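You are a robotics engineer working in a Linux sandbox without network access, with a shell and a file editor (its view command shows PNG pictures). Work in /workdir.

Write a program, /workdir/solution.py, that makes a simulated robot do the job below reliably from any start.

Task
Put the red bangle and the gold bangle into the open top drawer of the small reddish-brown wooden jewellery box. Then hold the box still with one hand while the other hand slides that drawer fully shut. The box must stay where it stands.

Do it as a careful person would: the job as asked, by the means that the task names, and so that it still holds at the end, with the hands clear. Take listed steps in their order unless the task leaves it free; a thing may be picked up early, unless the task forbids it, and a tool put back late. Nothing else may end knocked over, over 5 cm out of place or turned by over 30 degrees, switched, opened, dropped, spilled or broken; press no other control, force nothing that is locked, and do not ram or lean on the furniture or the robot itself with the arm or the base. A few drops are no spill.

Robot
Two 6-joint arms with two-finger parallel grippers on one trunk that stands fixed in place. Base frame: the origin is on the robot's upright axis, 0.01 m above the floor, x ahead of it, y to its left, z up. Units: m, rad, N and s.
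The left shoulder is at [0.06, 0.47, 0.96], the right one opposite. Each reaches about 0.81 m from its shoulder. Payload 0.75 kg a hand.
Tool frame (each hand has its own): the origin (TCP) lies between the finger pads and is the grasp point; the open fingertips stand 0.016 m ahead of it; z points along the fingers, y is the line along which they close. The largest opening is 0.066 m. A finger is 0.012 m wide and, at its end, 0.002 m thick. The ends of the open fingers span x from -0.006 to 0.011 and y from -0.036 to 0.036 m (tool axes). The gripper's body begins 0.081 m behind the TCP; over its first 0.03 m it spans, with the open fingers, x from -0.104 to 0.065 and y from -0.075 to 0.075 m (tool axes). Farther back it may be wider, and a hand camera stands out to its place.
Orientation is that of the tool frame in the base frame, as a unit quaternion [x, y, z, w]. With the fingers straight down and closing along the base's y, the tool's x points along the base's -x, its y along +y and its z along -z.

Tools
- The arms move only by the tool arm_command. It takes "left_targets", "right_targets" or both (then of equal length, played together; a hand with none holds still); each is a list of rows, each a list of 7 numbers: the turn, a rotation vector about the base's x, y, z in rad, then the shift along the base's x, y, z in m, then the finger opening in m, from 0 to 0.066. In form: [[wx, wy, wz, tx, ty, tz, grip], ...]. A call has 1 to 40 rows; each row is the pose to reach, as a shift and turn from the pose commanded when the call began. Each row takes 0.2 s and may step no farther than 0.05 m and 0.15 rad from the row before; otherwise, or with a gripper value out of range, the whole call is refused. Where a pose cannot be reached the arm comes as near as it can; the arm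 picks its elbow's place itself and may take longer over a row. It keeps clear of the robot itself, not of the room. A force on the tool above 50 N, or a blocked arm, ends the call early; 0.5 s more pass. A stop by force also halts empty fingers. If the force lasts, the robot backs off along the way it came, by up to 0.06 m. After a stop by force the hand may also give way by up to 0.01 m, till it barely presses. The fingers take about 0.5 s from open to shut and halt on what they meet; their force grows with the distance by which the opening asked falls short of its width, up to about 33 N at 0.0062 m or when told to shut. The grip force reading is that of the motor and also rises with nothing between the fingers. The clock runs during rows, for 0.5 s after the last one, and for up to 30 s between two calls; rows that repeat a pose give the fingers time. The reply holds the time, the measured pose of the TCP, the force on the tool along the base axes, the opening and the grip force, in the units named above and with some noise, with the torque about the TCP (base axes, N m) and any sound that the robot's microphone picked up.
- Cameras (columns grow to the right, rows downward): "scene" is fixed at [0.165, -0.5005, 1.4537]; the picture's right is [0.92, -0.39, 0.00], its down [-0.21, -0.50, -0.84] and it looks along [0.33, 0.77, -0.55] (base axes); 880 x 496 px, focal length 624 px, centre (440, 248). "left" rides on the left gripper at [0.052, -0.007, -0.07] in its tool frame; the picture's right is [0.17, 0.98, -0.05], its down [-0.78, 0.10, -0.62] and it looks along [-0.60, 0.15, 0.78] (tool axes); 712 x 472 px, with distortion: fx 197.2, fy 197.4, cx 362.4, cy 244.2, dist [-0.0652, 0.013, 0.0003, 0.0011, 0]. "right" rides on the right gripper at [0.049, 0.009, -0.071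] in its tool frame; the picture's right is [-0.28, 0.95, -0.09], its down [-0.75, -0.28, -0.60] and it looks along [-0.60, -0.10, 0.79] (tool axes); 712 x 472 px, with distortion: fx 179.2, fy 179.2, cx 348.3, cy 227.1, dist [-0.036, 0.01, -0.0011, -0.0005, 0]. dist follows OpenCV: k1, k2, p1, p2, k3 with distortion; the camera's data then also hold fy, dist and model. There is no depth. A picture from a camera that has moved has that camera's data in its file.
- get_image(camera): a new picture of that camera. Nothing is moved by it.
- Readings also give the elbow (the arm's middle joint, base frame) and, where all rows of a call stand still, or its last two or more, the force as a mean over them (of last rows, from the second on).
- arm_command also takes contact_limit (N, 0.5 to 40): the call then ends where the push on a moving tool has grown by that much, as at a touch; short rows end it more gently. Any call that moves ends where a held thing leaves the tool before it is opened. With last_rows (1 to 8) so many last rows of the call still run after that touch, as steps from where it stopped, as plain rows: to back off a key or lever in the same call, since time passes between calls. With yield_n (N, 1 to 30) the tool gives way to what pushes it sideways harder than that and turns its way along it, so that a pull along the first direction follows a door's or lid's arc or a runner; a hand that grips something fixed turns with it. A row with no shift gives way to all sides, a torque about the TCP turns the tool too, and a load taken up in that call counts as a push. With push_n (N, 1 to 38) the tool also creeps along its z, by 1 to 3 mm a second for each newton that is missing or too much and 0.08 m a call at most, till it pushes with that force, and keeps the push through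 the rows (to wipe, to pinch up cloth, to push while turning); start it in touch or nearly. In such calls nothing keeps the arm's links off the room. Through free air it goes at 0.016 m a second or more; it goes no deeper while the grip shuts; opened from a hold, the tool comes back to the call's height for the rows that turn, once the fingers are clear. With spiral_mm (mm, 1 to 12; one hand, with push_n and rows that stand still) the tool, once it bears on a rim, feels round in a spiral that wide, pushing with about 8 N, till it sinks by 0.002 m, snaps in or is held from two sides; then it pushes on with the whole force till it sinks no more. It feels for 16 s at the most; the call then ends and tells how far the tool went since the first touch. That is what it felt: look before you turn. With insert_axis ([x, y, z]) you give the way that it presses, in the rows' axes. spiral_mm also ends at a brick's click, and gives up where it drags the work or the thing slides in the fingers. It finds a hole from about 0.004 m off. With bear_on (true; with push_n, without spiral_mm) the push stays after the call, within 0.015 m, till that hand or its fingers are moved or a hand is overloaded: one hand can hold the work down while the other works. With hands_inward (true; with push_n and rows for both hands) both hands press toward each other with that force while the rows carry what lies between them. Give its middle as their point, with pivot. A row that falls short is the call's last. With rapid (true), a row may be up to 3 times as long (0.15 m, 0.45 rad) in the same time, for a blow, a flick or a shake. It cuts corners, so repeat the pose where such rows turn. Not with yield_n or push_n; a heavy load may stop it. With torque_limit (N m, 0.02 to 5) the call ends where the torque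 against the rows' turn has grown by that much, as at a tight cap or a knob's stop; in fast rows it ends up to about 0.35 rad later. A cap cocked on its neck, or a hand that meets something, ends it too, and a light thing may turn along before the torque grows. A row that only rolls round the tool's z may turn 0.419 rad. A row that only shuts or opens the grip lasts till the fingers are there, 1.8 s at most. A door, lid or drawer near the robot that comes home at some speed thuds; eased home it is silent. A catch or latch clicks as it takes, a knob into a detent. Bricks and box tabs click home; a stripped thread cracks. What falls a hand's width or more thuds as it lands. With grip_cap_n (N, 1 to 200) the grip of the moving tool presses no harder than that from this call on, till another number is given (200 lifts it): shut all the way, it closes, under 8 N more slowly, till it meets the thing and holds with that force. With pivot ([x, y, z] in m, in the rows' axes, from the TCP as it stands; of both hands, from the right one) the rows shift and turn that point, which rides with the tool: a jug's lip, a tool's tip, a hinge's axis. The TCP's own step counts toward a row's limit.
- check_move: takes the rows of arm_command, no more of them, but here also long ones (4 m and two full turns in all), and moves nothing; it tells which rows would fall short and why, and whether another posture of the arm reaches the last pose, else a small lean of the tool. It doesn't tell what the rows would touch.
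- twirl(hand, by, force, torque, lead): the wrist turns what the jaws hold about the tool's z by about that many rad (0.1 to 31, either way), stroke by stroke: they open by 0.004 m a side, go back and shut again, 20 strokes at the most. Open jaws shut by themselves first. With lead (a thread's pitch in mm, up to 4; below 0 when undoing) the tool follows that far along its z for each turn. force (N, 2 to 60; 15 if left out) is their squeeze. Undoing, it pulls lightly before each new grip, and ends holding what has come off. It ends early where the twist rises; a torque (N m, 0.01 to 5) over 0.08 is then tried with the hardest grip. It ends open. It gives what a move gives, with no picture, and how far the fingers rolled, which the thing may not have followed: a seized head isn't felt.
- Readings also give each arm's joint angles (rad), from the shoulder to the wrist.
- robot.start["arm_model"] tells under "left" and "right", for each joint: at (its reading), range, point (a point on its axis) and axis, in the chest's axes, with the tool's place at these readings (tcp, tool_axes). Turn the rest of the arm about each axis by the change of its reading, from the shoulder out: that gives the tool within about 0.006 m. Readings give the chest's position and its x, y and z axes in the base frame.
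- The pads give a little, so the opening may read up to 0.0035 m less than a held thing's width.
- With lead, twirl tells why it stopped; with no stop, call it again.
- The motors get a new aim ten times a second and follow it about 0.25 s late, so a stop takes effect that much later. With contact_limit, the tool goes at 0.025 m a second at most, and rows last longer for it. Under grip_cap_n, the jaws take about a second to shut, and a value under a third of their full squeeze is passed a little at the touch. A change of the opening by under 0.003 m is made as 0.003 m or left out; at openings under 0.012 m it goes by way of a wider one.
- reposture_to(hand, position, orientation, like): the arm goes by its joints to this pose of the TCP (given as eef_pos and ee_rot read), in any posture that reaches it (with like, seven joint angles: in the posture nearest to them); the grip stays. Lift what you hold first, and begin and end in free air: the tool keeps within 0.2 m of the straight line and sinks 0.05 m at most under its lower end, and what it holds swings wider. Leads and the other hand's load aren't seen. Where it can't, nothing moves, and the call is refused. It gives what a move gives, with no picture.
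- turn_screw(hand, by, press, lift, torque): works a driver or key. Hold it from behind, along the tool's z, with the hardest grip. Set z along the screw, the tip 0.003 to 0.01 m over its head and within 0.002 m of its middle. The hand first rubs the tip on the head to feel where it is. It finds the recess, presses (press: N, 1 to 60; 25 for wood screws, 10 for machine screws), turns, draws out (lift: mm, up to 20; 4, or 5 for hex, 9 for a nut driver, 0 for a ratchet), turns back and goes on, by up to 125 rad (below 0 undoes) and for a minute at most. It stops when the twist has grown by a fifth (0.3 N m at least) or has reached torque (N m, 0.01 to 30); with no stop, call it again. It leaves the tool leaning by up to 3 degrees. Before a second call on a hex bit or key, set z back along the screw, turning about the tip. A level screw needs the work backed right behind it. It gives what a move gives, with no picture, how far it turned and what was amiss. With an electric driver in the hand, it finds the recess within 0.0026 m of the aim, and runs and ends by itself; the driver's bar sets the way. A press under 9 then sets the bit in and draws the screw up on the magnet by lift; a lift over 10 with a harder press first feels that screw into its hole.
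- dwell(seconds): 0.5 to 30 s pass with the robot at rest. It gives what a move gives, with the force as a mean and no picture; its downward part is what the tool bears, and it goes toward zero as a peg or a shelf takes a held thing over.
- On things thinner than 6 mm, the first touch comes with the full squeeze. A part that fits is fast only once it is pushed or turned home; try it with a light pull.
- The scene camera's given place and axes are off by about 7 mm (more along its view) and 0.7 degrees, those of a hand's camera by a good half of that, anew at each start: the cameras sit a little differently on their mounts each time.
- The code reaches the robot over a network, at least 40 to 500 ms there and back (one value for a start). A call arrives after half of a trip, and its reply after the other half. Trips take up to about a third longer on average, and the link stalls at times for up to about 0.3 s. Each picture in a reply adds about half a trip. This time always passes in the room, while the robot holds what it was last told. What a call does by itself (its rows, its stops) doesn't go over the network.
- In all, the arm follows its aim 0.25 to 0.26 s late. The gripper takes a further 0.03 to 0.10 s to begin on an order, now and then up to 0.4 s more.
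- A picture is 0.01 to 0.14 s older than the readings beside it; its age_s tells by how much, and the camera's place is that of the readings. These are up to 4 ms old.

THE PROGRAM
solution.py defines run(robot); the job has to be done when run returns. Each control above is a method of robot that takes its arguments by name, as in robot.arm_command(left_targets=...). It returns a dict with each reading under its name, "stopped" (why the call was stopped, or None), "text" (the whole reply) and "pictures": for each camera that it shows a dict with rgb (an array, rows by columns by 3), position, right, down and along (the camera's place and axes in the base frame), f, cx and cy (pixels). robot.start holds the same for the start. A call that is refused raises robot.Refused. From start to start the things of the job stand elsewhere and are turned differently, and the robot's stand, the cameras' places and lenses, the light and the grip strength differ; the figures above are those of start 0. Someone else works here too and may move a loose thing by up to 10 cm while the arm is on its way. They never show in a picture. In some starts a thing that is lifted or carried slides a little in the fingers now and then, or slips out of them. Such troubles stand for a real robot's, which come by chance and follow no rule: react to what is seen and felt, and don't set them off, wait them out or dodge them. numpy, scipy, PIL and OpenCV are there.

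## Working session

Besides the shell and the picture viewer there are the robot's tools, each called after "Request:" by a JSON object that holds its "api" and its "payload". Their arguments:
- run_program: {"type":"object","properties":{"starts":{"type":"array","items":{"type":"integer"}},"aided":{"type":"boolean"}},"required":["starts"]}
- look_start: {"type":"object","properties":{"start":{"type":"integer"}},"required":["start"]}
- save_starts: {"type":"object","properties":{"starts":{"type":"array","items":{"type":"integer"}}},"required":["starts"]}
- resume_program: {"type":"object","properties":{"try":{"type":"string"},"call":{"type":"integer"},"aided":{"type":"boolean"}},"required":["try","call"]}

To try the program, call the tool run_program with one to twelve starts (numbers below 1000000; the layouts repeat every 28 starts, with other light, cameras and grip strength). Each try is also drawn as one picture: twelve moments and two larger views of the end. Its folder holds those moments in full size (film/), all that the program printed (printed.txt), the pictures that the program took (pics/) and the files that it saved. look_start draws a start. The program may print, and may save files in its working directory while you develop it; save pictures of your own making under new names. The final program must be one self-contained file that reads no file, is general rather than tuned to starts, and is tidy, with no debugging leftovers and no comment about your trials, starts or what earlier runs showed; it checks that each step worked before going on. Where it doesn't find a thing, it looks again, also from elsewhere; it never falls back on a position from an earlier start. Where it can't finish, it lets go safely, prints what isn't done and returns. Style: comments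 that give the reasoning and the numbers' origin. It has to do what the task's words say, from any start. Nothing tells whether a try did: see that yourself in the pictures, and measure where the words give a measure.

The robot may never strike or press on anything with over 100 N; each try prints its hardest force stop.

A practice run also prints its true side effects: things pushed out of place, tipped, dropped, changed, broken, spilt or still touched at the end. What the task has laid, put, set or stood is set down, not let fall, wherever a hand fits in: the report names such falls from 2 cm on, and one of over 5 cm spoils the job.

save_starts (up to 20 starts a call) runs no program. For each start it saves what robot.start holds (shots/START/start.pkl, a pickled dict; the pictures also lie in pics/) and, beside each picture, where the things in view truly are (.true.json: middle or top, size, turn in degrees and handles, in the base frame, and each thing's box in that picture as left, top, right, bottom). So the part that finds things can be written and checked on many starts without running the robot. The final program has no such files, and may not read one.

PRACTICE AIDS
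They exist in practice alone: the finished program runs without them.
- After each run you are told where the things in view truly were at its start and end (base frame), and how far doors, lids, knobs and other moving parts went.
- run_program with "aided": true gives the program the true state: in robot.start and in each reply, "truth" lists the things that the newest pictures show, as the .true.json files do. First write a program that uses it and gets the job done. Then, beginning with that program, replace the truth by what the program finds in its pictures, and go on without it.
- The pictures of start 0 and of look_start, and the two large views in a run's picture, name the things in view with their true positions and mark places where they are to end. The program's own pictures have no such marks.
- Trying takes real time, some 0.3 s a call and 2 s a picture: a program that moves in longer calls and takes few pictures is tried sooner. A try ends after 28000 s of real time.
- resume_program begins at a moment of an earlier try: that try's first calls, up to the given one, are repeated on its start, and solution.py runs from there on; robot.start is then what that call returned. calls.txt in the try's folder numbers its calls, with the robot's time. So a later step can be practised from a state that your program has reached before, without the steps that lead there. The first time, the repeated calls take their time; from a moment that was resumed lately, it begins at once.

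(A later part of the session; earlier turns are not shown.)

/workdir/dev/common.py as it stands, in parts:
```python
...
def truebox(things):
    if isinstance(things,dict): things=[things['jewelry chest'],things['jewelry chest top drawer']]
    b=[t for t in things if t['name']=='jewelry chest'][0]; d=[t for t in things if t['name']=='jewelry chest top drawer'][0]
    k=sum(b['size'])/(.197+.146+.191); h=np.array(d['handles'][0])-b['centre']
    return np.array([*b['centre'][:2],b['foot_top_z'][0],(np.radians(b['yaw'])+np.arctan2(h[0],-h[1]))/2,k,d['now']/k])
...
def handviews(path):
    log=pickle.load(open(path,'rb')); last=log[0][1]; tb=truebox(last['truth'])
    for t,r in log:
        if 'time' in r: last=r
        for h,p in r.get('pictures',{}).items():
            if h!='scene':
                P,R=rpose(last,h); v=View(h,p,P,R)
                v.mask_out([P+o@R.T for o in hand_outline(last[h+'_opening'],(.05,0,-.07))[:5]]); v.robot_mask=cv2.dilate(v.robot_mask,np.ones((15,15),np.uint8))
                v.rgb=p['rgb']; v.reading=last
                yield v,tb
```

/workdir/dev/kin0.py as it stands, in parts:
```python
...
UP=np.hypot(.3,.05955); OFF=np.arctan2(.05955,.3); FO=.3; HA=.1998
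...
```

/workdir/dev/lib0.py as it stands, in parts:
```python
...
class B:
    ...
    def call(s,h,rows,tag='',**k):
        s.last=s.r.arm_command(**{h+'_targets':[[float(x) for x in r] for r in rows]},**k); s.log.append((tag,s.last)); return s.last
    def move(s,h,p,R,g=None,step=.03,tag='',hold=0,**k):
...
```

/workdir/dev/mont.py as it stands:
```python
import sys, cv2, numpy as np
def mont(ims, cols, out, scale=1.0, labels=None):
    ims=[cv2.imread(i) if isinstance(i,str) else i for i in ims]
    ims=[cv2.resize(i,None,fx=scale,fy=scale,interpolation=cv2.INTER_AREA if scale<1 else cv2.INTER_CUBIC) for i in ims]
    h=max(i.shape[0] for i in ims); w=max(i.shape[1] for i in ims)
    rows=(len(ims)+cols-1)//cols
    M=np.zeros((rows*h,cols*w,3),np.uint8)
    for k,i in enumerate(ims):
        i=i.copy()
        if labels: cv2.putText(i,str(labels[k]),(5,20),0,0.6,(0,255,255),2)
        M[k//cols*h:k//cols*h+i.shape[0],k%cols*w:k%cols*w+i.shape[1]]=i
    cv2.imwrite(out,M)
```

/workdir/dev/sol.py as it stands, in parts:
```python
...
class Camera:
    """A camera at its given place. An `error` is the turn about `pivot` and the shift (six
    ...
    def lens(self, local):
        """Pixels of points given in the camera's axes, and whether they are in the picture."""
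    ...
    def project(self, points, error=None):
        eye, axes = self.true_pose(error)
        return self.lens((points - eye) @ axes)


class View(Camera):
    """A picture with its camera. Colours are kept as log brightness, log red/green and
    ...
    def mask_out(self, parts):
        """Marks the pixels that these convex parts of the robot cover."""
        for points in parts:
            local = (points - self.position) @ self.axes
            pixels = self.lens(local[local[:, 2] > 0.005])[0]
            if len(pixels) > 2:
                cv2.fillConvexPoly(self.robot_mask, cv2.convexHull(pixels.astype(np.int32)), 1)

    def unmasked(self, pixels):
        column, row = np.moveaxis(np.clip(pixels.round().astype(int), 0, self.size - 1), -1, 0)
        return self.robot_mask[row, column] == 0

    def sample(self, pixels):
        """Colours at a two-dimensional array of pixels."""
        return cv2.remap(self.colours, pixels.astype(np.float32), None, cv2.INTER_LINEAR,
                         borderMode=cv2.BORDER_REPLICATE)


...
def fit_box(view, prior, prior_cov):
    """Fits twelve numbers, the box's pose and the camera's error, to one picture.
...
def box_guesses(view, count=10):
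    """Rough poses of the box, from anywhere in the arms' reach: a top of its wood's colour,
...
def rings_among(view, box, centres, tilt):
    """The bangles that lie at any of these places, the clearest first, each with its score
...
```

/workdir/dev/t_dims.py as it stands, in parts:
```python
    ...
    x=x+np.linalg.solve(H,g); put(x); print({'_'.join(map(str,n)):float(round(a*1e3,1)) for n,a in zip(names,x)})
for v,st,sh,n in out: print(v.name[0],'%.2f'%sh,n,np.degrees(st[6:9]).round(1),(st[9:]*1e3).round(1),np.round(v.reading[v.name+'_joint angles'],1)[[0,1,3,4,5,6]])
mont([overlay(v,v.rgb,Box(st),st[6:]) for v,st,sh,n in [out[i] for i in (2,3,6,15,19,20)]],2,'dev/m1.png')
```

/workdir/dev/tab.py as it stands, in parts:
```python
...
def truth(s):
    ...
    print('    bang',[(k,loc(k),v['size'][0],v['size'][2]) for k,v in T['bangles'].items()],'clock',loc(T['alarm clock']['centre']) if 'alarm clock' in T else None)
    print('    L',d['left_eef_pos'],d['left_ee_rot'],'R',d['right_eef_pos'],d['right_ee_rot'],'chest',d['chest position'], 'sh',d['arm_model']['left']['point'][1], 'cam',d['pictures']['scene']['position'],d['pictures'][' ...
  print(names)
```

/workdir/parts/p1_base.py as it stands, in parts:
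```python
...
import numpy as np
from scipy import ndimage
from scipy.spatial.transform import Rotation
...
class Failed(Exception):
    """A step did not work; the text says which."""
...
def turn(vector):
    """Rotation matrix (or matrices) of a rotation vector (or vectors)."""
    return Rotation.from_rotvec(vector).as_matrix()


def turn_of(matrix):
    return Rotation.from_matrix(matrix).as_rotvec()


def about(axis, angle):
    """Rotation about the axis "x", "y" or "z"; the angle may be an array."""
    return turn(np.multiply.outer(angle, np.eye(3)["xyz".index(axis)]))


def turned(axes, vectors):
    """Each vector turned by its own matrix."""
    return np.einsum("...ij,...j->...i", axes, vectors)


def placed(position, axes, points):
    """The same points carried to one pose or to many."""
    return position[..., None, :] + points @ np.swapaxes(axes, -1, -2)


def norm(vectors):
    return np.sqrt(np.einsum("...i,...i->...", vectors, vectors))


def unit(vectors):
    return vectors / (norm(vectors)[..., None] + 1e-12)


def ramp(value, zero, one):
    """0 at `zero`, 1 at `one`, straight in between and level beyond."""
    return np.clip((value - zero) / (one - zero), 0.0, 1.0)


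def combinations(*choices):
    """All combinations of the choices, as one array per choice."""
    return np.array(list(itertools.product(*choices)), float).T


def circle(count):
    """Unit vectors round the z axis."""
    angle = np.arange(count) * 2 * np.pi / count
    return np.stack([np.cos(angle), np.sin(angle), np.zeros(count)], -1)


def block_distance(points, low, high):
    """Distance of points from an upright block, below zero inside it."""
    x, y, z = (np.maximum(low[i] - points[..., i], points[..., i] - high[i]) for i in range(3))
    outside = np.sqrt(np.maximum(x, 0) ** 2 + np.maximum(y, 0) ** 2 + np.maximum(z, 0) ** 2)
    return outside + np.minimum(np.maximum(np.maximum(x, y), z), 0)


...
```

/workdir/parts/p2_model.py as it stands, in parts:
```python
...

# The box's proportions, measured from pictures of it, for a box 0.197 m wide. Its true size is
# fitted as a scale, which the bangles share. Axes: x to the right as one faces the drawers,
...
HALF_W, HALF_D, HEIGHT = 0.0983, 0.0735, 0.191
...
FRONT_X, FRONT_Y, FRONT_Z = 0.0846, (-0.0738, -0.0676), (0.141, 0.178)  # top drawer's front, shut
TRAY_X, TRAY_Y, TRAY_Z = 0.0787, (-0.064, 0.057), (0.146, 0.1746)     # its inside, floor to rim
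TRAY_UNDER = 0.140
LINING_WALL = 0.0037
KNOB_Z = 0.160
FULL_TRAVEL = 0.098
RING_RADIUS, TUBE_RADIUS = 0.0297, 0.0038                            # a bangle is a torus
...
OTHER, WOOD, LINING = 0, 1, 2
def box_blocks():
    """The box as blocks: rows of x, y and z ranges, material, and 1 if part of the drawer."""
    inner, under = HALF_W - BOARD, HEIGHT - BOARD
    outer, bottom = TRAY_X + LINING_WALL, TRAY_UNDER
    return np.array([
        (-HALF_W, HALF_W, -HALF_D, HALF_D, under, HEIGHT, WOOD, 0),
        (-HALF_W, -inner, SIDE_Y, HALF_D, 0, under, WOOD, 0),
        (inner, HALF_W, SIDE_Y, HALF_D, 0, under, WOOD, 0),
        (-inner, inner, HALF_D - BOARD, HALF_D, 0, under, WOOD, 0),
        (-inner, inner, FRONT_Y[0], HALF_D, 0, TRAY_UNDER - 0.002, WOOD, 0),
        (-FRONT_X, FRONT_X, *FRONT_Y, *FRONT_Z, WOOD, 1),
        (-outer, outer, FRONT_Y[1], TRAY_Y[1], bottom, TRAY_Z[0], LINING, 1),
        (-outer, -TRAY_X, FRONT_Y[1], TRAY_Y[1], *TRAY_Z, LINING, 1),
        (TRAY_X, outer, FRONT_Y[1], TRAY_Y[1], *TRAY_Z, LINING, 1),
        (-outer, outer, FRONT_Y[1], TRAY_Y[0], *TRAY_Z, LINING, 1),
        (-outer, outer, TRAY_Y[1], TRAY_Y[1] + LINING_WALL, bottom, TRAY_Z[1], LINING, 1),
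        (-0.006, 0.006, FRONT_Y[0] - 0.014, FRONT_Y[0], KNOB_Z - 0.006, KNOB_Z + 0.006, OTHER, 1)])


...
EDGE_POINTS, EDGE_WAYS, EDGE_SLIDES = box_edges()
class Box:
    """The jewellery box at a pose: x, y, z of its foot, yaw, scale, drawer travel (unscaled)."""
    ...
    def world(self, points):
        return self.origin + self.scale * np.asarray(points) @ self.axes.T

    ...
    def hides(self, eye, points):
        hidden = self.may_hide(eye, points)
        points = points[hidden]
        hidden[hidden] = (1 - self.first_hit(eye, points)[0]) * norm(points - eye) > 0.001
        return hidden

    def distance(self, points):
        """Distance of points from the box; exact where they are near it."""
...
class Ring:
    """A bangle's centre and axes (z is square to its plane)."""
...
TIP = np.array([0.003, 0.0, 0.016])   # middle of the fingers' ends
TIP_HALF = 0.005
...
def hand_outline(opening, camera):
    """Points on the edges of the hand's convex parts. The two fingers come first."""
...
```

```bash
cd /workdir && cat > parts/p5_arm.py <<'EOF'
# ---------------------------------------------------------------- the arms

# Joints, from the shoulder out: heading, lean of the upper arm, bend of the elbow, roll of the
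# forearm, pitch of the wrist, twist of the hand. Measured by rocking each joint to and fro:
PLAY = np.array([0.004, 0.024, 0.006, 0.005, 0.009, 0.005])  # it trails its command by this
SAG = np.array([0.0, 0.05, 0.008, 0.0, 0.0, 0.0])            # and droops so, per metre of reach
# Plans keep this far from the joints' stops, so that corrections and the above have room.
RESERVE = np.array([0.1, 0.05, 0.14, 0.15, 0.06, 0.12])


class Arm:
    """One arm: its geometry, where it truly is, and moves that allow for its softness."""

    def __init__(self, robot, readings, hand):
        self.robot, self.readings, self.hand = robot, readings, hand
        model = readings["arm_model"][hand]
        points = np.array([model["point"][i] for i in (1, 3, 5)] + [model["tcp"]])
        links = np.diff(points, axis=0)
        self.shoulder = points[0] + readings["chest position"]
        self.lengths = norm(links)
        # The left arm mirrors the right. The upper arm has a kink, so a reading of zero at the
        # elbow is not a straight arm. The third reading belongs to no joint.
        mirror = np.sign(model["axis"][0][2])
        kink = model["at"][3] - np.arccos(unit(links[0]) @ unit(links[1]))
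        self.signs = np.array([mirror, 1, 1, mirror, 1, mirror])
        self.zero = np.array([0, kink, -kink, 0, 0, 0])
        self.stops = np.delete(model["range"], 2, 0).T + self.zero + [[0.02], [-0.02]]
        # One posture only: elbow up, wrist bent down, neither of them quite straight.
        self.stops[0, [2, 4]] = 0.14, 0.15
        self.joint_error, self.tool_error = np.zeros(6), np.zeros(6)
        self.command, self.command_known = self.joints, False
        self.side, self.bias = np.zeros(6), np.zeros(6)
        self.grip = WIDE_OPEN
        position, axes = self.forward(self.joints)[:2]
        self.camera = Camera(readings["pictures"][hand])
        self.eye, self.eye_axes = (self.camera.position - position) @ axes, axes.T @ self.camera.axes
        # At home the hand hangs over the edge of the robot's own stand, as high as it starts.
        self.home = self.solve(self.shoulder + (0.22, 0, 0.2), about("y", np.pi))

    @property
    def joints(self):
        return np.delete(self.readings[self.hand + "_joint angles"], 2) * self.signs + self.zero

    @property
    def opening(self):
        return self.readings[self.hand + "_opening"]

    def forward(self, joints):
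        """The tool's position and axes, the elbow and the wrist, as the robot reckons them."""
        heading, lean, bend, roll, pitch, twist = np.moveaxis(joints, -1, 0)
        upper = about("z", heading) @ about("y", lean)
        fore = upper @ about("y", bend)
        axes = fore @ about("z", roll) @ about("y", pitch) @ about("z", twist)
        elbow = self.shoulder + self.lengths[0] * upper[..., 2]
        wrist = elbow + self.lengths[1] * fore[..., 2]
        return wrist + self.lengths[2] * axes[..., 2], axes, elbow, wrist

    def pose(self, joints=None):
        """Where the tool truly is, by the errors that pictures and touches have shown."""
        joints = self.joints if joints is None else joints
        position, axes = self.forward(joints + self.joint_error)[:2]
        return position + axes @ self.tool_error[3:], axes @ turn(self.tool_error[:3])

    def solve(self, position, axes):
        """The joints for a true pose. Out of reach, the elbow comes out straight."""
        axes = axes @ turn(-self.tool_error[:3])
        wrist = position - axes @ (self.tool_error[3:] + self.lengths[2] * UP) - self.shoulder
        x, y, z = np.moveaxis(wrist, -1, 0)
        upper, fore = self.lengths[:2]
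        bend = np.arccos(np.clip((norm(wrist) ** 2 - upper ** 2 - fore ** 2) / (2 * upper * fore),
                                 -1, 1))
        heading = np.arctan2(y, x)
        lean = (np.arctan2(np.hypot(x, y), z)
                - np.arctan2(fore * np.sin(bend), upper + fore * np.cos(bend)))
        rest = about("y", -lean - bend) @ about("z", -heading) @ axes
        return np.stack([heading, lean, bend, np.arctan2(rest[..., 1, 2], rest[..., 0, 2]),
                         np.arccos(np.clip(rest[..., 2, 2], -1, 1)),
                         np.arctan2(rest[..., 2, 1], -rest[..., 2, 0])], -1) - self.joint_error

    def heading_to(self, points):
        return np.arctan2(points[..., 1] - self.shoulder[1], points[..., 0] - self.shoulder[0])

    def parts(self):
        """The convex parts of the hand and then of the two links, where they are now."""
        position, axes, elbow, wrist = self.forward(self.joints)
        corners = 0.035 * combinations((-1, 1), (-1, 1), (-1, 1)).T
        return ([placed(position, axes, part) for part in hand_outline(self.opening, self.eye)]
                + [np.vstack([end + corners, elbow + corners]) for end in (self.shoulder, wrist)])

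    def send(self, rows, **options):
        reply = self.robot.arm_command(**{self.hand + "_targets": np.asarray(rows).tolist()},
                                       **options)
        self.readings.update(reply)
        trouble = reply["stopped"] or next((key for key in reply if "out of reach" in key), None)
        if trouble:
            self.command, self.command_known = self.joints + self.lead(self.joints), False
            raise Failed(f"the {self.hand} arm stopped: {trouble}")

    def set_grip(self, opening, **options):
        self.grip = opening
        self.send([[0, 0, 0, 0, 0, 0, opening]], **options)

    def regain_command(self):
        """Rows count from the commanded pose, which no reading tells. At the start and after a
        stop it is set anew, in free air, by the one call that takes an absolute pose."""
        if self.command_known:
            return
        position, axes = self.forward(self.joints)[:2]
        command = self.joints
        try:
            self.readings.update(self.robot.reposture_to(
                hand=self.hand, position=position.tolist(),
                orientation=Rotation.from_matrix(axes).as_quat().tolist(),
                like=self.readings[self.hand + "_joint angles"]))
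        except self.robot.Refused:
            return  # the estimate is a centimetre off at most, and `follow` learns that
        self.command, self.command_known = command, True

    def lead(self, joints):
        """How far the command must lie from the joints for them to come to rest there."""
        reach = self.lengths[:2] @ np.sin([joints[1], joints[1] + joints[2]])
        return PLAY * self.side - SAG * reach + self.bias

    def follow(self, path, step, touching=False):
        """Runs through closely spaced joint poses, `step` metres a row."""
        commands = [self.command]
        for joints, change in zip(path, np.diff(path, axis=0, prepend=path[:1])):
            # A joint that turns back has its play taken up within its first 0.006 rad.
            self.side = np.clip(self.side + change / 0.003, -1, 1)
            commands.append(np.clip(joints + self.lead(joints), *self.stops))
        position, axes = self.forward(np.array(commands))[:2]
        turning = norm(turn_of(axes[1:] @ np.swapaxes(axes[:-1], 1, 2)))
        rows = np.maximum(norm(np.diff(position, axis=0)) / step, turning / 0.12) + 1e-9
        rows = np.r_[0, np.cumsum(rows)]
        even = np.linspace(0, rows[-1], 2 + int(rows[-1]))[1:]
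        commands = np.stack([np.interp(even, rows, joint) for joint in np.transpose(commands)], 1)
        # 24 rows of 0.12 rad stay under the half turn at which a rotation vector flips.
        for part in np.array_split(commands, 1 + (len(commands) - 1) // 24):
            start, start_axes = self.forward(self.command)[:2]
            position, axes = self.forward(part)[:2]
            self.send(np.c_[turn_of(axes @ start_axes.T), position - start,
                            np.full(len(part), self.grip)])
            self.command = part[-1]
            lag = self.command - self.lead(self.joints) - self.joints
        if not touching:
            if norm(self.pose(self.joints + lag)[0] - self.pose()[0]) > 0.03:
                raise Failed(f"something holds the {self.hand} arm back")
            self.bias = np.clip(self.bias + lag, -PLAY - 0.02, PLAY + 0.02)

    def line(self, start, position, axes):
        """Joint poses along the straight line from the joints `start` to a pose."""
        here, here_axes = self.pose(start)
        twist = turn_of(axes @ here_axes.T)
        share = np.linspace(0, 1, 3 + int(norm(position - here) / 0.001 + norm(twist) / 0.005))
        return self.solve(here + np.outer(share, position - here),
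                          turn(np.outer(share, twist)) @ here_axes)

    def glide(self, position, axes, step=0.012, within=0.003):
        """Goes straight to a pose through free air, and corrects what is left over."""
        for _ in range(3):
            self.follow(self.line(self.joints, position, axes), step)
            if norm(self.pose()[0] - position) < within:
                break

    def shift(self, way, step=0.012):
        position, axes = self.pose()
        self.glide(position + way, axes, step, within=0.008)

    def feel(self, way, expected, beyond, step=0.003):
        """Creeps along `way` until the hand stands still against something, which is expected
        so far ahead. Returns how far it went, or None if it met nothing."""
        start, axes = self.pose()
        aim, went, stuck = self.joints, 0.0, 0.0
        for depth in np.arange(step, expected + beyond + 0.02, step):
            path = self.line(aim, start + way * depth, axes)
            self.follow(path, 0.012, touching=True)
            aim, gain = path[-1], (self.pose()[0] - start) @ way - went
            went += gain
            stuck = stuck + step - gain if gain < 0.35 * step else 0.0
            # Friction too stalls the arm for a few millimetres, so a stop that comes early has
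            # to last longer. Each millimetre presses with about 0.8 N.
            if stuck > (0.004 if went > expected - 0.005 else 0.011):
                return went
            if went > expected + beyond:
                break
        return None


EOF
cat > parts/p6_world.py <<'EOF'
# ---------------------------------------------------------------- what is known

# The filter's state, in rows of six: the box's pose, the scene camera's error, and for each
# hand the error of its joints, of its tool, of its camera's mount, and a passing error that
# belongs to the present posture. The spreads are the task's figures for these errors.
BOX, SCENE = 0, 1
JOINTS, TOOL, MOUNT, PASSING = range(4)
HAND_ROW = {"left": 2, "right": 6}
SPREADS = np.array([(0.02, 0.02, 0.008, 0.1, 0.04, 0.004),
                    (0.007, 0.007, 0.007, 0.004, 0.004, 0.008)]
                   + [(0.005, 0.006, 0.006, 0.01, 0.01, 0.01),
                      (0.04, 0.04, 0.04, 0.003, 0.003, 0.003),
                      (0.005, 0.005, 0.005, 0.002, 0.002, 0.002),
                      (0.012, 0.012, 0.012, 0.002, 0.002, 0.002)] * 2)
# A ground plan of all that the arms can reach, in cells of a centimetre.
CELL, PLAN_CORNER, PLAN_SHAPE = 0.01, np.array([-0.4, -1.2]), (150, 240)
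CELLS = np.moveaxis(np.indices(PLAN_SHAPE), 0, -1) * CELL + PLAN_CORNER
COLOURS = ("red", "gold")


def grid(xs, ys, z, pitch):
    x, y = np.meshgrid(np.arange(*xs, pitch), np.arange(*ys, pitch))
    return np.stack([x.ravel(), y.ravel(), np.full(x.size, z)], 1)


def outside_hull(points):
    """For each cell, how far it lies outside the points' convex hull in the ground plan."""
    corners = ((points[:, :2] - PLAN_CORNER) / CELL).round().astype(np.int32)
    outside = np.ones(PLAN_SHAPE, np.uint8)
    cv2.fillConvexPoly(outside, cv2.convexHull(corners[:, ::-1].copy()), 0)
    return CELL * ndimage.distance_transform_edt(outside)


class World:
    """The box, the bangles, the bare table and the hands' errors, kept up from each picture."""

    def __init__(self, robot):
        self.robot = robot
        readings = dict(robot.start)
        self.arms = {hand: Arm(robot, readings, hand) for hand in HANDS}
        self.state, self.cov = np.zeros(SPREADS.shape), np.diag(SPREADS.ravel() ** 2)
        self.measured_at = {hand: arm.joints for hand, arm in self.arms.items()}
        self.box = None
        self.bangles = {}
        self.bare = np.zeros(PLAN_SHAPE, bool)

    def other(self, arm):
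        return next(other for other in self.arms.values() if other is not arm)

    # The filter

    def loosen(self, row, spreads, keep=1.0):
        """Lets one row of the state change; `keep` is how much of its old value lasts."""
        part = slice(6 * row, 6 * row + 6)
        self.state[row] *= keep
        self.cov[part] *= keep
        self.cov[:, part] *= keep
        self.cov[part, part] += np.diag(np.square(spreads))

    def mapping(self, name, mount=True):
        """The matrix that gives the box's pose and this camera's (or tool's) error from the state."""
        matrix = np.zeros((12,) + SPREADS.shape)
        matrix[:6, BOX] = np.eye(6)
        if name == "scene":
            matrix[6:, SCENE] = np.eye(6)
            return matrix.reshape(12, -1)
        arm, row = self.arms[name], HAND_ROW[name]
        keep = np.exp(-norm(arm.joints - self.measured_at[name]))
        self.loosen(row + PASSING, SPREADS[row + PASSING] * np.sqrt(1 - keep ** 2), keep)
        self.measured_at[name] = arm.joints
        position, axes = arm.forward(arm.joints)[:2]
        moved, moved_axes = arm.forward(arm.joints + 1e-4 * np.eye(6))[:2]
        matrix[6:, row + JOINTS] = np.c_[turn_of(axes.T @ moved_axes), (moved - position) @ axes].T / 1e-4
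        matrix[6:, row + TOOL] = matrix[6:, row + PASSING] = np.eye(6)
        matrix[6:, row + MOUNT] = mount * np.eye(6)
        return matrix.reshape(12, -1)

    def absorb(self, matrix, fitted, information):
        """Takes in a measurement: what matrix @ state came out as, and how much it told."""
        before = matrix @ self.cov @ matrix.T
        after = np.linalg.inv(np.linalg.inv(before) + information)
        gain = self.cov @ matrix.T @ np.linalg.inv(before)
        self.state += (gain @ (fitted - matrix @ self.state.ravel())).reshape(-1, 6)
        self.cov -= gain @ (before - after) @ gain.T
        self.box = Box(self.state[BOX])
        for hand, row in HAND_ROW.items():
            self.arms[hand].joint_error = self.state[row + JOINTS].copy()
            self.arms[hand].tool_error = self.state[row + TOOL] + self.state[row + PASSING]

    def touched(self, arm, point, height):
        """This point of the hand rests on the level surface at this height of the box."""
        position, axes = arm.pose()
        way = np.r_[0, 0, -1, 0, -height, 0, np.cross(point - position, UP) @ axes, UP @ axes]
        matrix = (way @ self.mapping(arm.hand, mount=False))[None]
        gap = point[2] - self.box.world(height * UP)[2]
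        spread, noise = (matrix @ self.cov @ matrix.T).item(), 0.0015 ** 2
        self.absorb(matrix, matrix @ self.state.ravel() - gap * spread / (spread + noise), 1 / noise)

    # Pictures

    def picture(self, name):
        picture = self.robot.get_image(camera=name)["pictures"][name]
        if name == "scene":
            view = View(name, picture)
            view.mask_out([part for arm in self.arms.values() for part in arm.parts()])
        else:
            arm = self.arms[name]
            view = View(name, picture, *arm.forward(arm.joints)[:2])
            view.mask_out(arm.parts()[:5] + self.other(arm).parts())
        view.robot_mask = cv2.dilate(view.robot_mask, np.ones((11, 11), np.uint8))
        return view

    def measure_box(self, view):
        """Fits the box to a picture and, if it does fit, learns from that."""
        matrix = self.mapping(view.name)
        fitted, information, share, count = fit_box(view, matrix @ self.state.ravel(),
                                                    matrix @ self.cov @ matrix.T)
        # True fits have over 0.4 of the outline on edges; a short outline fits anywhere.
        view.shows_box = share > 0.3 + 6 / (count + 1)
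        if view.shows_box:
            self.absorb(matrix, fitted, information)
        view.error = (matrix @ self.state.ravel())[6:]

    def search_box(self, view):
        """Looks for the box anywhere in a picture. Returns whether it is there."""
        matrix = self.mapping(view.name)
        error = (matrix @ self.state.ravel())[6:]
        view.error = error
        box_cov = np.diag(SPREADS[BOX] ** 2)
        grows = np.eye(6)
        grows[2, 4] = DRESSER_HEIGHT
        box_cov = grows @ box_cov @ grows.T
        cov = np.zeros((12, 12))
        cov[:6, :6], cov[6:, 6:] = box_cov, (matrix @ self.cov @ matrix.T)[6:, 6:]
        fits = [fit_box(view, np.r_[guess, error], cov) for guess in box_guesses(view)]
        fitted, _, share, count = max(fits, key=lambda fit: fit[2] * np.sqrt(fit[3]))
        if share < 0.45 or count < 60:
            return False
        self.loosen(BOX, np.zeros(6), keep=0)
        self.state[BOX], self.cov[:6, :6] = fitted[:6], box_cov
        self.box = Box(self.state[BOX])
        return True

    def sees(self, view, points):
        """Pixels of the points, and whether each is in plain sight."""
        pixels, seen = view.project(points)
        seen &= view.unmasked(pixels)
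        seen[seen] = ~self.box.hides(view.eye, points[seen])
        return pixels, seen

    def note_bare_table(self, view):
        """Marks the cells that have the colour of the table round the box: nothing stands there."""
        points = np.c_[CELLS.reshape(-1, 2), np.full(self.bare.size, self.box.table)]
        pixels, seen = self.sees(view, points)
        local = self.box.local(points)
        beside = seen & (norm(local) < 0.2) & (local[:, 1] < 0)
        if beside.sum() > 50:
            colours = view.sample(pixels.reshape(PLAN_SHAPE + (2,))).reshape(-1, 3)
            off = colours - np.median(colours[beside], 0)
            alike = (np.abs(off[:, 0]) < 1.0) & (norm(off[:, 1:]) < 0.15)
            self.bare |= (seen & alike).reshape(PLAN_SHAPE)

    def table_places(self, pitch):
        """Places on the table where a bangle may lie: they start up to 0.32 m from the box's
        middle and may be moved by 0.1 m."""
        places = grid((-0.43, 0.43), (-0.36, 0.22), TUBE_RADIUS, pitch)
        beside = block_distance(places, (-HALF_W, -HALF_D, 0), (HALF_W, HALF_D, HEIGHT))
        return self.box.world(places[(beside > RING_RADIUS) & (norm(places) < 0.43)])

    def tray_places(self, pitch):
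        across = TRAY_X - RING_RADIUS
        places = grid((-across, across), (TRAY_Y[0] + RING_RADIUS, TRAY_Y[1] - RING_RADIUS),
                      TRAY_Z[0] + TUBE_RADIUS, pitch)
        return self.box.world(places + self.box.pull)

    def in_tray(self, colour):
        if colour not in self.bangles:
            return False
        place = self.box.local(self.bangles[colour].centre) - self.box.pull
        return block_distance(place, *zip((-TRAY_X, TRAY_X), TRAY_Y, TRAY_Z)) < 0

    def note_bangles(self, view):
        """Notes the bangles on the table, and forgets one that is no longer where it lay."""
        view.bangles = {}
        for ring, score, redness in rings_among(view, self.box, self.table_places(0.003), 0.01):
            colour = "red" if redness > 0.25 else "gold" if redness < -0.1 else None
            if colour and score > 0.62:  # other things score up to 0.6, bangles mostly over 0.8
                view.bangles.setdefault(colour, ring)
        for colour, ring in list(self.bangles.items()):
            plain = self.sees(view, ring.points(self.box.scale))[1].mean() > 0.8
            if plain and view.name != "scene" and not self.in_tray(colour):
                del self.bangles[colour]
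        self.bangles.update(view.bangles)

    def study(self, view):
        self.measure_box(view)
        self.note_bare_table(view)
        self.note_bangles(view)
        return view

    def look(self, name):
        return self.study(self.picture(name))

    def unknown_ground(self):
        """Two maps of how far each cell lies inside ground that may be taken: by tall things,
        which stand behind the work, and by low ones, which may also stand between it."""
        stand = np.vstack([arm.shoulder + (0.06, 0, 0) + 0.28 * circle(12)
                           for arm in self.arms.values()])
        things = [self.box.world(combinations((-HALF_W, HALF_W), (-HALF_D - FULL_TRAVEL, HALF_D), [0]).T)]
        things += [ring.points(1.5 * self.box.scale) for ring in self.bangles.values()]
        tall = np.maximum(outside_hull(np.vstack([stand] + things)) - 0.04, 0)
        free = np.any([outside_hull(np.vstack([stand, thing])) < 0.025 for thing in things], 0)
        # Specks of glare or grain are no things.
        taken = ndimage.binary_opening(~(free | self.bare), np.ones((2, 2)))
        taken = ndimage.distance_transform_edt(~taken) < 2.5
        return tall, CELL * ndimage.distance_transform_edt(taken)


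EOF
```

```text
(no output)
```

```bash
cd /workdir && python - <<'EOF'
s=open('parts/p6_world.py').read()
a=s.index('    def unknown_ground')
s=s[:a]+'''    def unknown_ground(self):
        """Two maps of how far each cell lies inside ground that may be taken: by tall things,
        which stand behind the work, and by low ones, which may stand anywhere off the way to it."""
        shoulders = [arm.shoulder for arm in self.arms.values()]
        things = [self.box.world(EDGE_POINTS + np.outer(EDGE_SLIDES, self.box.pull))]
        things += [ring.points(1.5 * self.box.scale) for ring in self.bangles.values()]
        homes = [shoulder + 0.33 * circle(12) for shoulder in shoulders]
        tall = np.maximum(outside_hull(np.vstack(homes + things)) - 0.04, 0)
        free = np.any([outside_hull(np.vstack(shoulders + [thing])) < 0.025 for thing in things], 0)
        # Specks of glare or grain are no things; round the rest goes a margin of two cells.
        taken = ndimage.binary_opening(~(free | self.bare), np.ones((2, 2)))
        taken = ndimage.distance_transform_edt(~taken) < 2.5
        return tall, CELL * ndimage.distance_transform_edt(taken)


'''
open('parts/p6_world.py','w').write(s)
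s=open('parts/p2_model.py').read()
s=s.replace('''        (-0.006, 0.006, FRONT_Y[0] - 0.014''','''        (-0.06, 0.06, TRAY_Y[0], TRINKETS_Y, TRAY_Z[0], TRAY_Z[0] + 0.006, LINING, 1),
        (-0.006, 0.006, FRONT_Y[0] - 0.014''')
s=s.replace('''LINING_WALL = 0.0037
''','''TRINKETS_Y = -0.035                                                   # finger rings lie up to here
LINING_WALL = 0.0037
''')
open('parts/p2_model.py','w').write(s)
EOF
cat > parts/p7_plan.py <<'EOF'
# ---------------------------------------------------------------- choosing poses

BARRED = 100.0        # the cost from which a pose is not taken
PINCH_OPEN = 0.036    # one finger inside the bangle and one outside, each 14 mm from the tube
RELEASE_OPEN = 0.017  # just enough to let go between the drawer's walls
HOVER = 0.05
STANDOFF = 0.012      # moves through free air end this far before a touch
LINK_RADIUS = 0.033


def pointing(heading, tilt, twist=0.0):
    """Tool axes with the fingers tilted from straight down toward a heading, and twisted."""
    return about("z", heading) @ about("y", np.pi - tilt) @ about("z", twist)


def leading_point(axes, way):
    """The point of the fingertips that touches first along `way`, in the tool's frame."""
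    slant = np.clip((axes[..., 0] @ way) / 0.3, -1, 1)
    return TIP + np.multiply.outer(slant, (TIP_HALF, 0, 0))


def touching_at(point, axes, way):
    """The tool's position when its fingertips, moving along `way`, touch at this point."""
    return point - turned(axes, leading_point(axes, way))


class Planner:
    """Costs of poses and ways for one arm, as things stand now."""

    def __init__(self, world, arm):
        self.world, self.arm, self.box = world, arm, world.box
        self.tall, self.low = world.unknown_ground()
        other = world.other(arm)
        self.other = self.body(other, other.joints[None], other.opening)[0][0]

    @staticmethod
    def body(arm, joints, opening):
        """Points of the hand and the links at these joints, their radii, and how far each is
        from the fingertips."""
        hand = np.vstack(hand_outline(opening, arm.eye))
        elbow, wrist = arm.forward(joints)[2:]
        links = np.r_[np.linspace(elbow, wrist, 8), np.linspace(elbow, arm.shoulder, 8)[1:5]]
        points = np.concatenate([placed(*arm.pose(joints), hand), links.swapaxes(0, 1)], 1)
        from_tips = block_distance(hand, TIP - (0, opening / 2, 0), TIP + (0, opening / 2, 0))
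        return (points, np.r_[np.zeros(len(hand)), np.full(len(links), LINK_RADIUS)],
                np.r_[from_tips, np.ones(len(links))])

    def cost(self, joints, opening, held=None, touching=False, margin=0.0, box=None):
        """The cost of each pose: nearness to the joints' stops, to the box, the table and the
        other arm, and reaching over unknown ground."""
        arm, box = self.arm, box or self.box
        room = np.minimum(joints - arm.stops[0], arm.stops[1] - joints) - RESERVE
        # Near a straight elbow, friction reads as a force large enough to stop the arm.
        cost = (1 - np.minimum(room / (0.2, 0.15, 0.45, 0.3, 0.2, 0.15), 1)) ** 2 @ (1, 1, 2, 1, 1, 1)
        cost += BARRED * (room.min(1) < 0)
        reached = cost < BARRED
        if not reached.any():
            return cost
        points, radius, from_tips = self.body(arm, joints[reached], opening)
        # The hand's direction is less sure than its fingertips' place, so the room that a point
        # wants grows with its distance from them.
        flank = np.clip(0.2 * (from_tips - 0.015), 0, 0.028)
        wanted = flank if touching else np.minimum(0.006 + 0.15 * from_tips, 0.028) + margin
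        if held:
            ring = placed(*arm.pose(joints[reached]), held.points(box.scale))
            points = np.concatenate([points, ring], 1)
            radius, flank, wanted = (np.pad(each, (0, ring.shape[1]), constant_values=value)
                                     for each, value in ((radius, TUBE_RADIUS * box.scale),
                                                         (flank, 0), (wanted, 0.005 + margin)))
        height = points[..., 2] - box.table - radius
        shares = [(box.distance(points) - radius)[:, wanted > 0.003] / wanted[wanted > 0.003],
                  height[:, flank + margin > 0.003] / (flank + margin)[flank + margin > 0.003],
                  self.gap(points[:, ::-3], self.other)[:, None] / 0.04]
        for share in shares:
            share = share.min(1)
            cost[reached] += (8 * np.maximum(1 - share, 0) ** 2 + 0.5 * ramp(share, 2, 1)
                              + BARRED * (share < 0.2))
        cell = ((points[..., :2] - PLAN_CORNER) / CELL).round().astype(int)
        cell = tuple(np.moveaxis(np.clip(cell, 0, np.subtract(PLAN_SHAPE, 1)), -1, 0))
        unknown = self.tall[cell] + self.low[cell] * (height < HEIGHT * box.scale)
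        cost[reached] += 40 * unknown.max(1)
        return cost

    @staticmethod
    def gap(bodies, other):
        """Each body's distance from another one, less a link's radius; 0.1 m at most."""
        gaps = np.full(bodies.shape[:2], 0.1 + LINK_RADIUS)
        near = block_distance(bodies, other.min(0), other.max(0)) < gaps
        gaps[near] = np.minimum(KDTree(other).query(bodies[near])[0], gaps[near])
        return gaps.min(1) - LINK_RADIUS

    def path_cost(self, positions, axes, opening, **how):
        """The highest cost along straight moves through these positions."""
        cost = np.zeros(len(axes))
        for position in positions:
            open_ = cost < BARRED
            if open_.any():
                joints = self.arm.solve(position[open_], axes[open_])
                cost[open_] = np.maximum(cost[open_], self.cost(joints, opening, **how))
        return cost

    def route(self, goal, held=None):
        """Closely spaced joint poses from here to the goal: the cheapest way through a few dozen
        poses above and between the two. A leg is only checked once a cheapest way uses it."""
        arm, random = self.arm, np.random.default_rng(0)
        ends = np.array([arm.joints, goal])
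        vias = ends[0] + random.uniform(-0.2, 1.2, (200, 1)).clip(0, 1) * (goal - ends[0])
        vias[:, 3:] = np.where(random.random((200, 1)) < 0.5, vias[:, 3:], random.permutation(vias)[:, 3:])
        raised, folded = random.uniform(0, 0.7, (2, 200))
        vias[:, [1, 2, 4]] += np.c_[-raised - folded / 2, folded, (raised - folded / 2) * random.random(200)]
        vias = vias[np.argsort(self.cost(vias, arm.grip, held, margin=0.02).round(), kind="stable")[:40]]
        nodes = np.vstack([ends, arm.home, vias])
        lever = np.array([0.65, 0.65, 0.4, 0.2, 0.2, 0.1])  # about so many metres per radian
        length = norm((nodes[:, None] - nodes) * lever) + 1e-6
        weight, checked = length + 0.05, set()
        while True:
            before = csgraph.dijkstra(weight, indices=0, return_predecessors=True)[1]
            legs = [(before[1], 1)]
            while legs[0][0] != 0:
                legs.insert(0, (before[legs[0][0]], legs[0][0]))
            if checked.issuperset(legs):
                break
            for one, two in set(legs) - checked:
                poses = np.linspace(nodes[one], nodes[two], 3 + int(length[one, two] / 0.02))
                cost = self.cost(poses, arm.grip, held, margin=0.015)
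                # The two ends may be close to things; they are chosen so.
                from_ends = norm((poses[:, None] - ends) * lever).min(1)
                cost = np.where(from_ends < 0.03, cost % BARRED, cost)
                weight[one, two] += 0.5 * cost.mean() * length[one, two] + BARRED * (cost.max() >= BARRED)
                weight[two, one] = weight[one, two]
                checked |= {(one, two), (two, one)}
        if sum(weight[leg] for leg in legs) >= BARRED:
            raise Failed(f"the {arm.hand} arm has no free way")
        return np.vstack([np.linspace(nodes[one], nodes[two], 2 + int(length[one, two] / 0.002))
                          for one, two in legs])

    def viewpoint(self, targets, seed):
        """Joints from which the hand's camera sees the most of these points, and of the box."""
        arm, box, random = self.arm, self.box, np.random.default_rng(seed)
        targets = random.permutation(targets)[:60]
        edges = box.world(EDGE_POINTS + np.outer(EDGE_SLIDES, box.pull))[::12]
        position = random.choice(targets, 3000) + random.uniform(-0.2, 0.2, (3000, 3))
        position += random.uniform(0, 0.4, (3000, 1)) * (arm.shoulder - position)
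        position[:, 2] = box.table + random.uniform(0.15, 0.35, 3000)
        axes = pointing(arm.heading_to(position) + random.normal(0, 0.4, 3000),
                        random.uniform(-0.3, 0.9, 3000), random.normal(0, 0.9, 3000))
        joints = arm.solve(position, axes)
        eyes = position + axes @ arm.eye
        points = np.vstack([targets, edges])
        local = (points - eyes[:, None]) @ axes @ arm.eye_axes
        # The fingers fill the picture below its middle, and far things come out small.
        worth = (arm.camera.lens(local)[1] & (local[..., 1] < 0.3 * np.abs(local[..., 0]))) \
            * ramp(norm(local), 0.7, 0.2)
        worth *= np.r_[np.full(len(targets), 10 / len(targets)), np.full(len(edges), 8 / len(edges))]
        reached = ((joints > arm.stops[0] + RESERVE) & (joints < arm.stops[1] - RESERVE)).all(1)
        score = -0.3 * norm(joints - arm.joints) - BARRED * ~reached
        best = np.argsort(-worth.sum(1) - score)[:300]
        score = score[best] - self.cost(joints[best], arm.grip, margin=0.04)
        score += [worth[i] @ ~box.hides(eyes[i], points) for i in best]
        if score.max() < -BARRED / 2:
            raise Failed(f"the {arm.hand} hand has no place to look from")
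        return joints[best[score.argmax()]]

    def grasps(self, ring):
        """Ways to pinch a bangle's tube, one for each way of holding it: cost, the tool's
        position and axes, and the bangle in the tool's frame. The fingers close along a spoke
        and tilt along the tube, so both reach the table."""
        tube, found = TUBE_RADIUS * self.box.scale, []
        for tilt, side in itertools.product(np.radians((-42, -32, -16, 0, 16, 27, 37, 45)), (-1, 1)):
            axes = pointing(np.radians(np.arange(0, 360, 10)), tilt)
            pinch = ring.centre + side * RING_RADIUS * self.box.scale * axes[..., 1]
            position = touching_at(pinch - tube * UP, axes, -UP)
            cost = self.path_cost([position, position + HOVER * UP], axes, PINCH_OPEN) + 1.5 * tilt ** 2
            i = cost.argmin()
            if cost[i] < BARRED:
                found.append((cost[i], position[i], axes[i],
                              Ring((ring.centre - position[i]) @ axes[i], axes[i].T)))
        return found

    def set_down(self, held, slots):
        """The best way to lay the held bangle at one of the slots (x in the drawer, and a cost
        of its own): cost, three positions from above the drawer to its floor, and the axes.

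        The bangle comes in over the middle of the opening and moves back as it sinks, so that
        it lands behind the finger rings. It may be tipped a little for more reach.
        """
        box = self.box
        slot, tip, spin = combinations(range(len(slots)), np.radians((0, 8, 16, 24)),
                                       np.radians(np.arange(0, 360, 10)))
        x, cost = np.array(slots)[slot.astype(int)].T
        middle = (TRAY_Y[0] - box.travel - HALF_D) / 2
        back = TRINKETS_Y - box.travel + RING_RADIUS + TUBE_RADIUS + 0.005
        floor = TRAY_Z[0] + TUBE_RADIUS + RING_RADIUS * np.sin(tip)
        centres = [box.world(np.stack(np.broadcast_arrays(x, y, z), 1)) for y, z in (
            (middle - 0.005, floor + 0.065), (middle, HEIGHT - 0.012),
            (back, floor + 0.009), (back, floor))]
        heading = self.arm.heading_to(centres[-1])
        axes = about("z", heading) @ about("y", -tip) @ about("z", spin) @ held.axes.T
        positions = [centre - axes @ held.centre for centre in centres]
        cost += self.path_cost(positions[2::-1], axes, RELEASE_OPEN, held=held) + 25 * tip ** 2
        i = cost.argmin()
        return cost[i], [position[i] for position in positions], axes[i]

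    def presses(self, points, way, stages, tilts):
        """Poses in which the shut fingertips press along `way` at one of the box's points, the
        cheapest first: costs, points, axes and bodies. `stages` lists the tool's shifts during
        the press, each with the box as it is then."""
        point, aside, tilt, twist = combinations(
            range(len(points)), np.radians((-50, -25, 0, 25, 50)), np.radians(tilts),
            np.radians((-135, -90, -45, 0, 45, 90, 135)))
        points = np.array(points)[point.astype(int)]
        axes = pointing(self.arm.heading_to(self.box.world(points)) + aside, tilt, twist)
        position = touching_at(self.box.world(points), axes, way)
        cost = np.max([self.cost(self.arm.solve(position + shift, axes), 0, touching=True, box=box)
                       for shift, box in stages], 0)
        # A push along the fingers spares the soft wrist, and one near the middle won't turn the box.
        cost += 3 * (1 - axes[..., 2] @ way) + 10 * np.abs(points[:, 0]) + 0.1 * np.abs(twist)
        best = np.argsort(cost)[:min(120, np.sum(cost < BARRED))]
        if len(best) == 0:
            return []
        bodies = np.concatenate([self.body(self.arm, self.arm.solve(position[best] + shift, axes[best]),
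                                           0)[0][:, ::-3] for shift, _ in stages], 1)
        return list(zip(cost[best], points[best], axes[best], bodies))

    def holds(self):
        """Presses on the box's top."""
        points = combinations((-0.08, -0.055, -0.025, 0, 0.025, 0.055, 0.08), (-0.055, -0.035), [HEIGHT])
        return self.presses(points.T, -UP, [(0 * UP, self.box), (0.03 * UP, self.box)],
                            (0, 15, 30, 42, 52, 60))

    def pushes(self):
        """Presses on the drawer's front beside its knob, from open to shut."""
        box, way = self.box, self.box.axes[:, 1]
        points = combinations((-0.065, -0.045, -0.025, 0.025, 0.045, 0.065),
                              [FRONT_Y[0] - box.travel], [KNOB_Z])
        shut = Box(np.r_[box.origin, box.yaw, box.scale, 0])
        return self.presses(points.T, way, [(box.travel * box.scale * way, shut), (-0.03 * way, box)],
                            (35, 50, 65, 80))


def plan_closing(world):
    """The cheapest pair of a hold and a push whose hands keep apart, with either hand in either
    part. Returns arm, point of the box and tool axes for the hold and for the push."""
    best, least = None, BARRED
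    for holder in world.arms.values():
        pusher = world.other(holder)
        pushes = Planner(world, pusher).pushes()
        for cost, point, axes, body in Planner(world, holder).holds() if pushes else []:
            if cost + pushes[0][0] >= least:
                break
            gap = Planner.gap(np.array([push[3] for push in pushes]), body)
            total = (cost + np.array([push[0] for push in pushes])
                     + 8 * ramp(gap, 0.04, 0) ** 2 + BARRED * (gap < 0))
            if total.min() < least:
                least = total.min()
                best = (holder, point, axes), (pusher, *pushes[total.argmin()][1:3])
    if best is None:
        raise Failed("the two hands cannot reach the box together")
    return best


EOF
sed -i 's/^from scipy import ndimage$/from scipy import ndimage\nfrom scipy.sparse import csgraph\nfrom scipy.spatial import KDTree/' parts/p1_base.py
cat > dev/t_plan.py <<'EOF'
from common import *
class Fake:
    def __init__(s,d): s.start=d
def setq(arm,q): arm.readings[arm.hand+'_joint angles']=list(np.insert((q-arm.zero)*arm.signs,2,0))
def mk(s):
    d=pickle.load(open(f'/workdir/shots/{s}/start.pkl','rb')); T=truth(s); tb=truebox(T)
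    w=World(Fake(d)); w.state[0]=tb; w.box=Box(tb)
    bs=sorted(T['bangles'],key=lambda q:-q[1])
    w.bangles={c:Ring(np.array([*b[:2],tb[2]+TUBE_RADIUS*tb[4]])) for c,b in zip(COLOURS,bs)}
    loc=w.box.local(np.c_[CELLS.reshape(-1,2),np.zeros(w.bare.size)]); w.bare=((loc[:,1]<.03)&(abs(loc[:,0])<.4)).reshape(PLAN_SHAPE)
    for a in w.arms.values(): setq(a,a.home)
    return w
tl=lambda R:np.degrees(np.arccos(-R[2,2]))*np.sign(-R[2,0]+1e-9)
if __name__=='__main__':
  for s in range(int(sys.argv[1]),int(sys.argv[2])):
    w=mk(s); line='%2d'%s
    for c,sx in zip(COLOURS,(-1,1)):
        t0=time.time(); best=(999,)
        for h,a in w.arms.items():
            P=Planner(w,a)
            for g in sorted(P.grasps(w.bangles[c]),key=lambda g:g[0]):
                if g[0]>best[0]: break
                p=P.set_down(g[3],[(sx*.039,0),(-sx*.039,3)])
                if g[0]+p[0]<best[0]: best=(g[0]+p[0],h,g,p)
        if best[0]<999:
            _,h,g,p=best; line+=' | %s %s g%.1f t%.0f p%.1f t%.0f x%+.0f %.1fs'%(c[0],h[0],g[0],tl(g[2]),p[0],tl(p[2]),w.box.local(p[1][-1]+p[2]@g[3].centre)[0]*1e3,time.time()-t0)
        else: line+=' | none'
    t0=time.time()
    try:
        H,Q=plan_closing(w); line+=' | hold %s %s t%.0f push %s t%.0f al%.2f %.1fs'%(H[0].hand[0],H[1][:2],tl(H[2]),Q[1][0],tl(Q[2]),Q[2][:,2]@w.box.axes[:,1],time.time()-t0)
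    except Failed as e: line+=' | noclose'
    print(line,flush=True)
EOF
export OMP_NUM_THREADS=1; (python dev/t_plan.py 0 14 > /tmp/a.txt 2>&1 &) ; sleep 1; python dev/t_plan.py 14 28 > /tmp/b.txt 2>&1; sleep 5; cat /tmp/a.txt /tmp/b.txt
```

```text
 0 | r l g2.3 t-16 p0.7 t-16 x-39 0.3s | g r g3.9 t-42 p4.2 t-50 x+39 0.1s | hold l [-0.025 -0.035] t15 push 0.045 t80 al0.95 1.8s
 1 | r l g0.7 t37 p2.9 t44 x-39 0.3s | g r g3.4 t-42 p10.7 t-58 x-39 0.1s | hold l [-0.08  -0.035] t30 push -0.025 t80 al0.96 0.4s
 2 | r l g1.4 t-32 p2.8 t-38 x-39 0.3s | g r g1.0 t-32 p0.4 t-32 x+39 0.1s | hold l [-0.025 -0.035] t30 push 0.045 t80 al0.98 0.7s
 3 | r l g0.3 t27 p1.0 t34 x-39 0.4s | none | hold l [-0.055 -0.035] t30 push 0.025 t80 al0.91 0.5s
 4 | r l g0.3 t27 p0.7 t27 x-39 0.3s | g r g0.5 t27 p1.4 t35 x+39 0.2s | hold l [-0.055 -0.055] t42 push 0.025 t80 al0.92 0.5s
 5 | r r g0.3 t27 p0.5 t27 x-39 0.4s | g r g0.8 t-32 p0.4 t-32 x+39 0.1s | hold l [-0.08  -0.035] t42 push 0.025 t80 al0.96 0.3s
 6 | r r g0.3 t27 p0.4 t27 x-39 0.3s | g r g1.6 t-32 p0.4 t-32 x+39 0.3s | hold l [-0.08  -0.035] t30 push 0.025 t80 al0.97 0.6s
 7 | r r g0.8 t-32 p0.5 t-32 x-39 0.4s | g r g0.8 t-32 p1.0 t-38 x+39 0.3s | hold l [-0.08  -0.035] t30 push -0.025 t80 al0.98 0.9s
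 8 | r l g0.3 t27 p1.1 t35 x-39 0.3s | g r g1.0 t37 p1.0 t37 x+39 0.2s | hold l [-0.055 -0.055] t30 push 0.025 t80 al0.90 0.4s
 9 | r l g0.3 t27 p1.0 t34 x-39 0.4s | g r g0.8 t-32 p1.1 t-32 x+39 0.2s | hold l [-0.025 -0.035] t30 push 0.045 t80 al0.94 0.8s
10 | r l g0.3 t27 p1.5 t35 x-39 0.5s | g r g0.5 t-16 p0.4 t-16 x+39 0.3s | hold l [-0.055 -0.035] t30 push 0.025 t80 al0.93 0.7s
11 | r r g0.1 t-16 p0.4 t-16 x-39 0.4s | g r g0.1 t-16 p0.4 t-16 x+39 0.4s | hold r [ 0.    -0.035] t0 push -0.065 t80 al0.57 0.5s
12 | r l g0.3 t27 p1.9 t35 x-39 0.3s | g r g0.9 t-32 p0.5 t-32 x+39 0.2s | hold l [-0.025 -0.035] t42 push 0.025 t80 al0.92 0.5s
13 | r r g0.4 t27 p0.4 t27 x-39 0.3s | g r g6.5 t-42 p4.3 t-42 x-39 0.1s | hold l [-0.055 -0.035] t30 push 0.025 t80 al0.97 0.4s
14 | r l g0.8 t27 p2.4 t35 x-39 0.3s | g r g3.2 t-32 p7.0 t-47 x-39 0.1s | hold l [-0.08  -0.035] t15 push -0.025 t80 al0.98 1.4s
15 | r l g0.9 t-32 p3.0 t-39 x-39 0.4s | g r g1.1 t-32 p1.0 t-40 x+39 0.2s | hold l [-0.08  -0.055] t30 push 0.025 t80 al0.90 0.6s
16 | r l g0.6 t37 p3.7 t52 x-39 0.2s | g r g0.3 t16 p0.4 t16 x+39 0.4s | hold r [ 0.055 -0.055] t30 push -0.025 t80 al0.92 0.6s
17 | r l g0.5 t27 p0.4 t27 x-39 0.3s | g r g1.1 t27 p1.4 t35 x+39 0.3s | hold r [ 0.055 -0.055] t30 push -0.025 t80 al0.97 0.8s
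18 | r l g0.7 t37 p7.0 t53 x-39 0.1s | g r g0.8 t-32 p0.3 t-32 x+39 0.2s | hold r [ 0.055 -0.055] t30 push -0.025 t80 al0.93 0.6s
19 | r r g0.3 t-16 p0.4 t-16 x-39 0.1s | g r g0.1 t-16 p0.4 t-16 x+39 0.2s | noclose
20 | r l g0.3 t27 p1.8 t35 x-39 0.4s | g r g1.4 t-32 p2.7 t-48 x+39 0.2s | hold l [-0.08  -0.035] t30 push -0.025 t80 al0.97 0.4s
21 | r r g1.9 t-32 p0.3 t-32 x-39 0.3s | g r g0.5 t-16 p0.4 t-16 x+39 0.4s | noclose
22 | r l g0.9 t27 p3.2 t43 x-39 0.3s | g r g1.4 t45 p6.4 t53 x+39 0.1s | hold l [-0.055 -0.055] t42 push 0.025 t80 al0.94 0.3s
23 | r l g0.8 t27 p1.8 t35 x-39 0.4s | g r g1.0 t-32 p5.8 t-48 x-39 0.1s | hold l [-0.08  -0.035] t30 push -0.025 t80 al0.93 0.5s
24 | r r g0.8 t-32 p0.4 t-32 x-39 0.3s | g r g0.8 t-32 p0.7 t-32 x+39 0.1s | hold l [-0.055 -0.035] t42 push 0.025 t80 al0.97 0.3s
25 | r l g1.4 t27 p2.4 t35 x-39 0.3s | g r g0.8 t-32 p0.4 t-32 x+39 0.1s | hold l [-0.055 -0.035] t30 push 0.025 t80 al0.96 0.6s
26 | r l g0.4 t27 p1.1 t34 x-39 0.3s | g r g4.0 t-32 p0.8 t-32 x+39 0.3s | hold l [-0.025 -0.035] t30 push 0.045 t80 al0.94 0.7s
27 | r l g0.3 t27 p1.1 t35 x-39 0.3s | g r g0.5 t27 p0.5 t27 x+39 0.2s | hold l [-0.08  -0.055] t30 push 0.025 t80 al0.98 0.5s
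```

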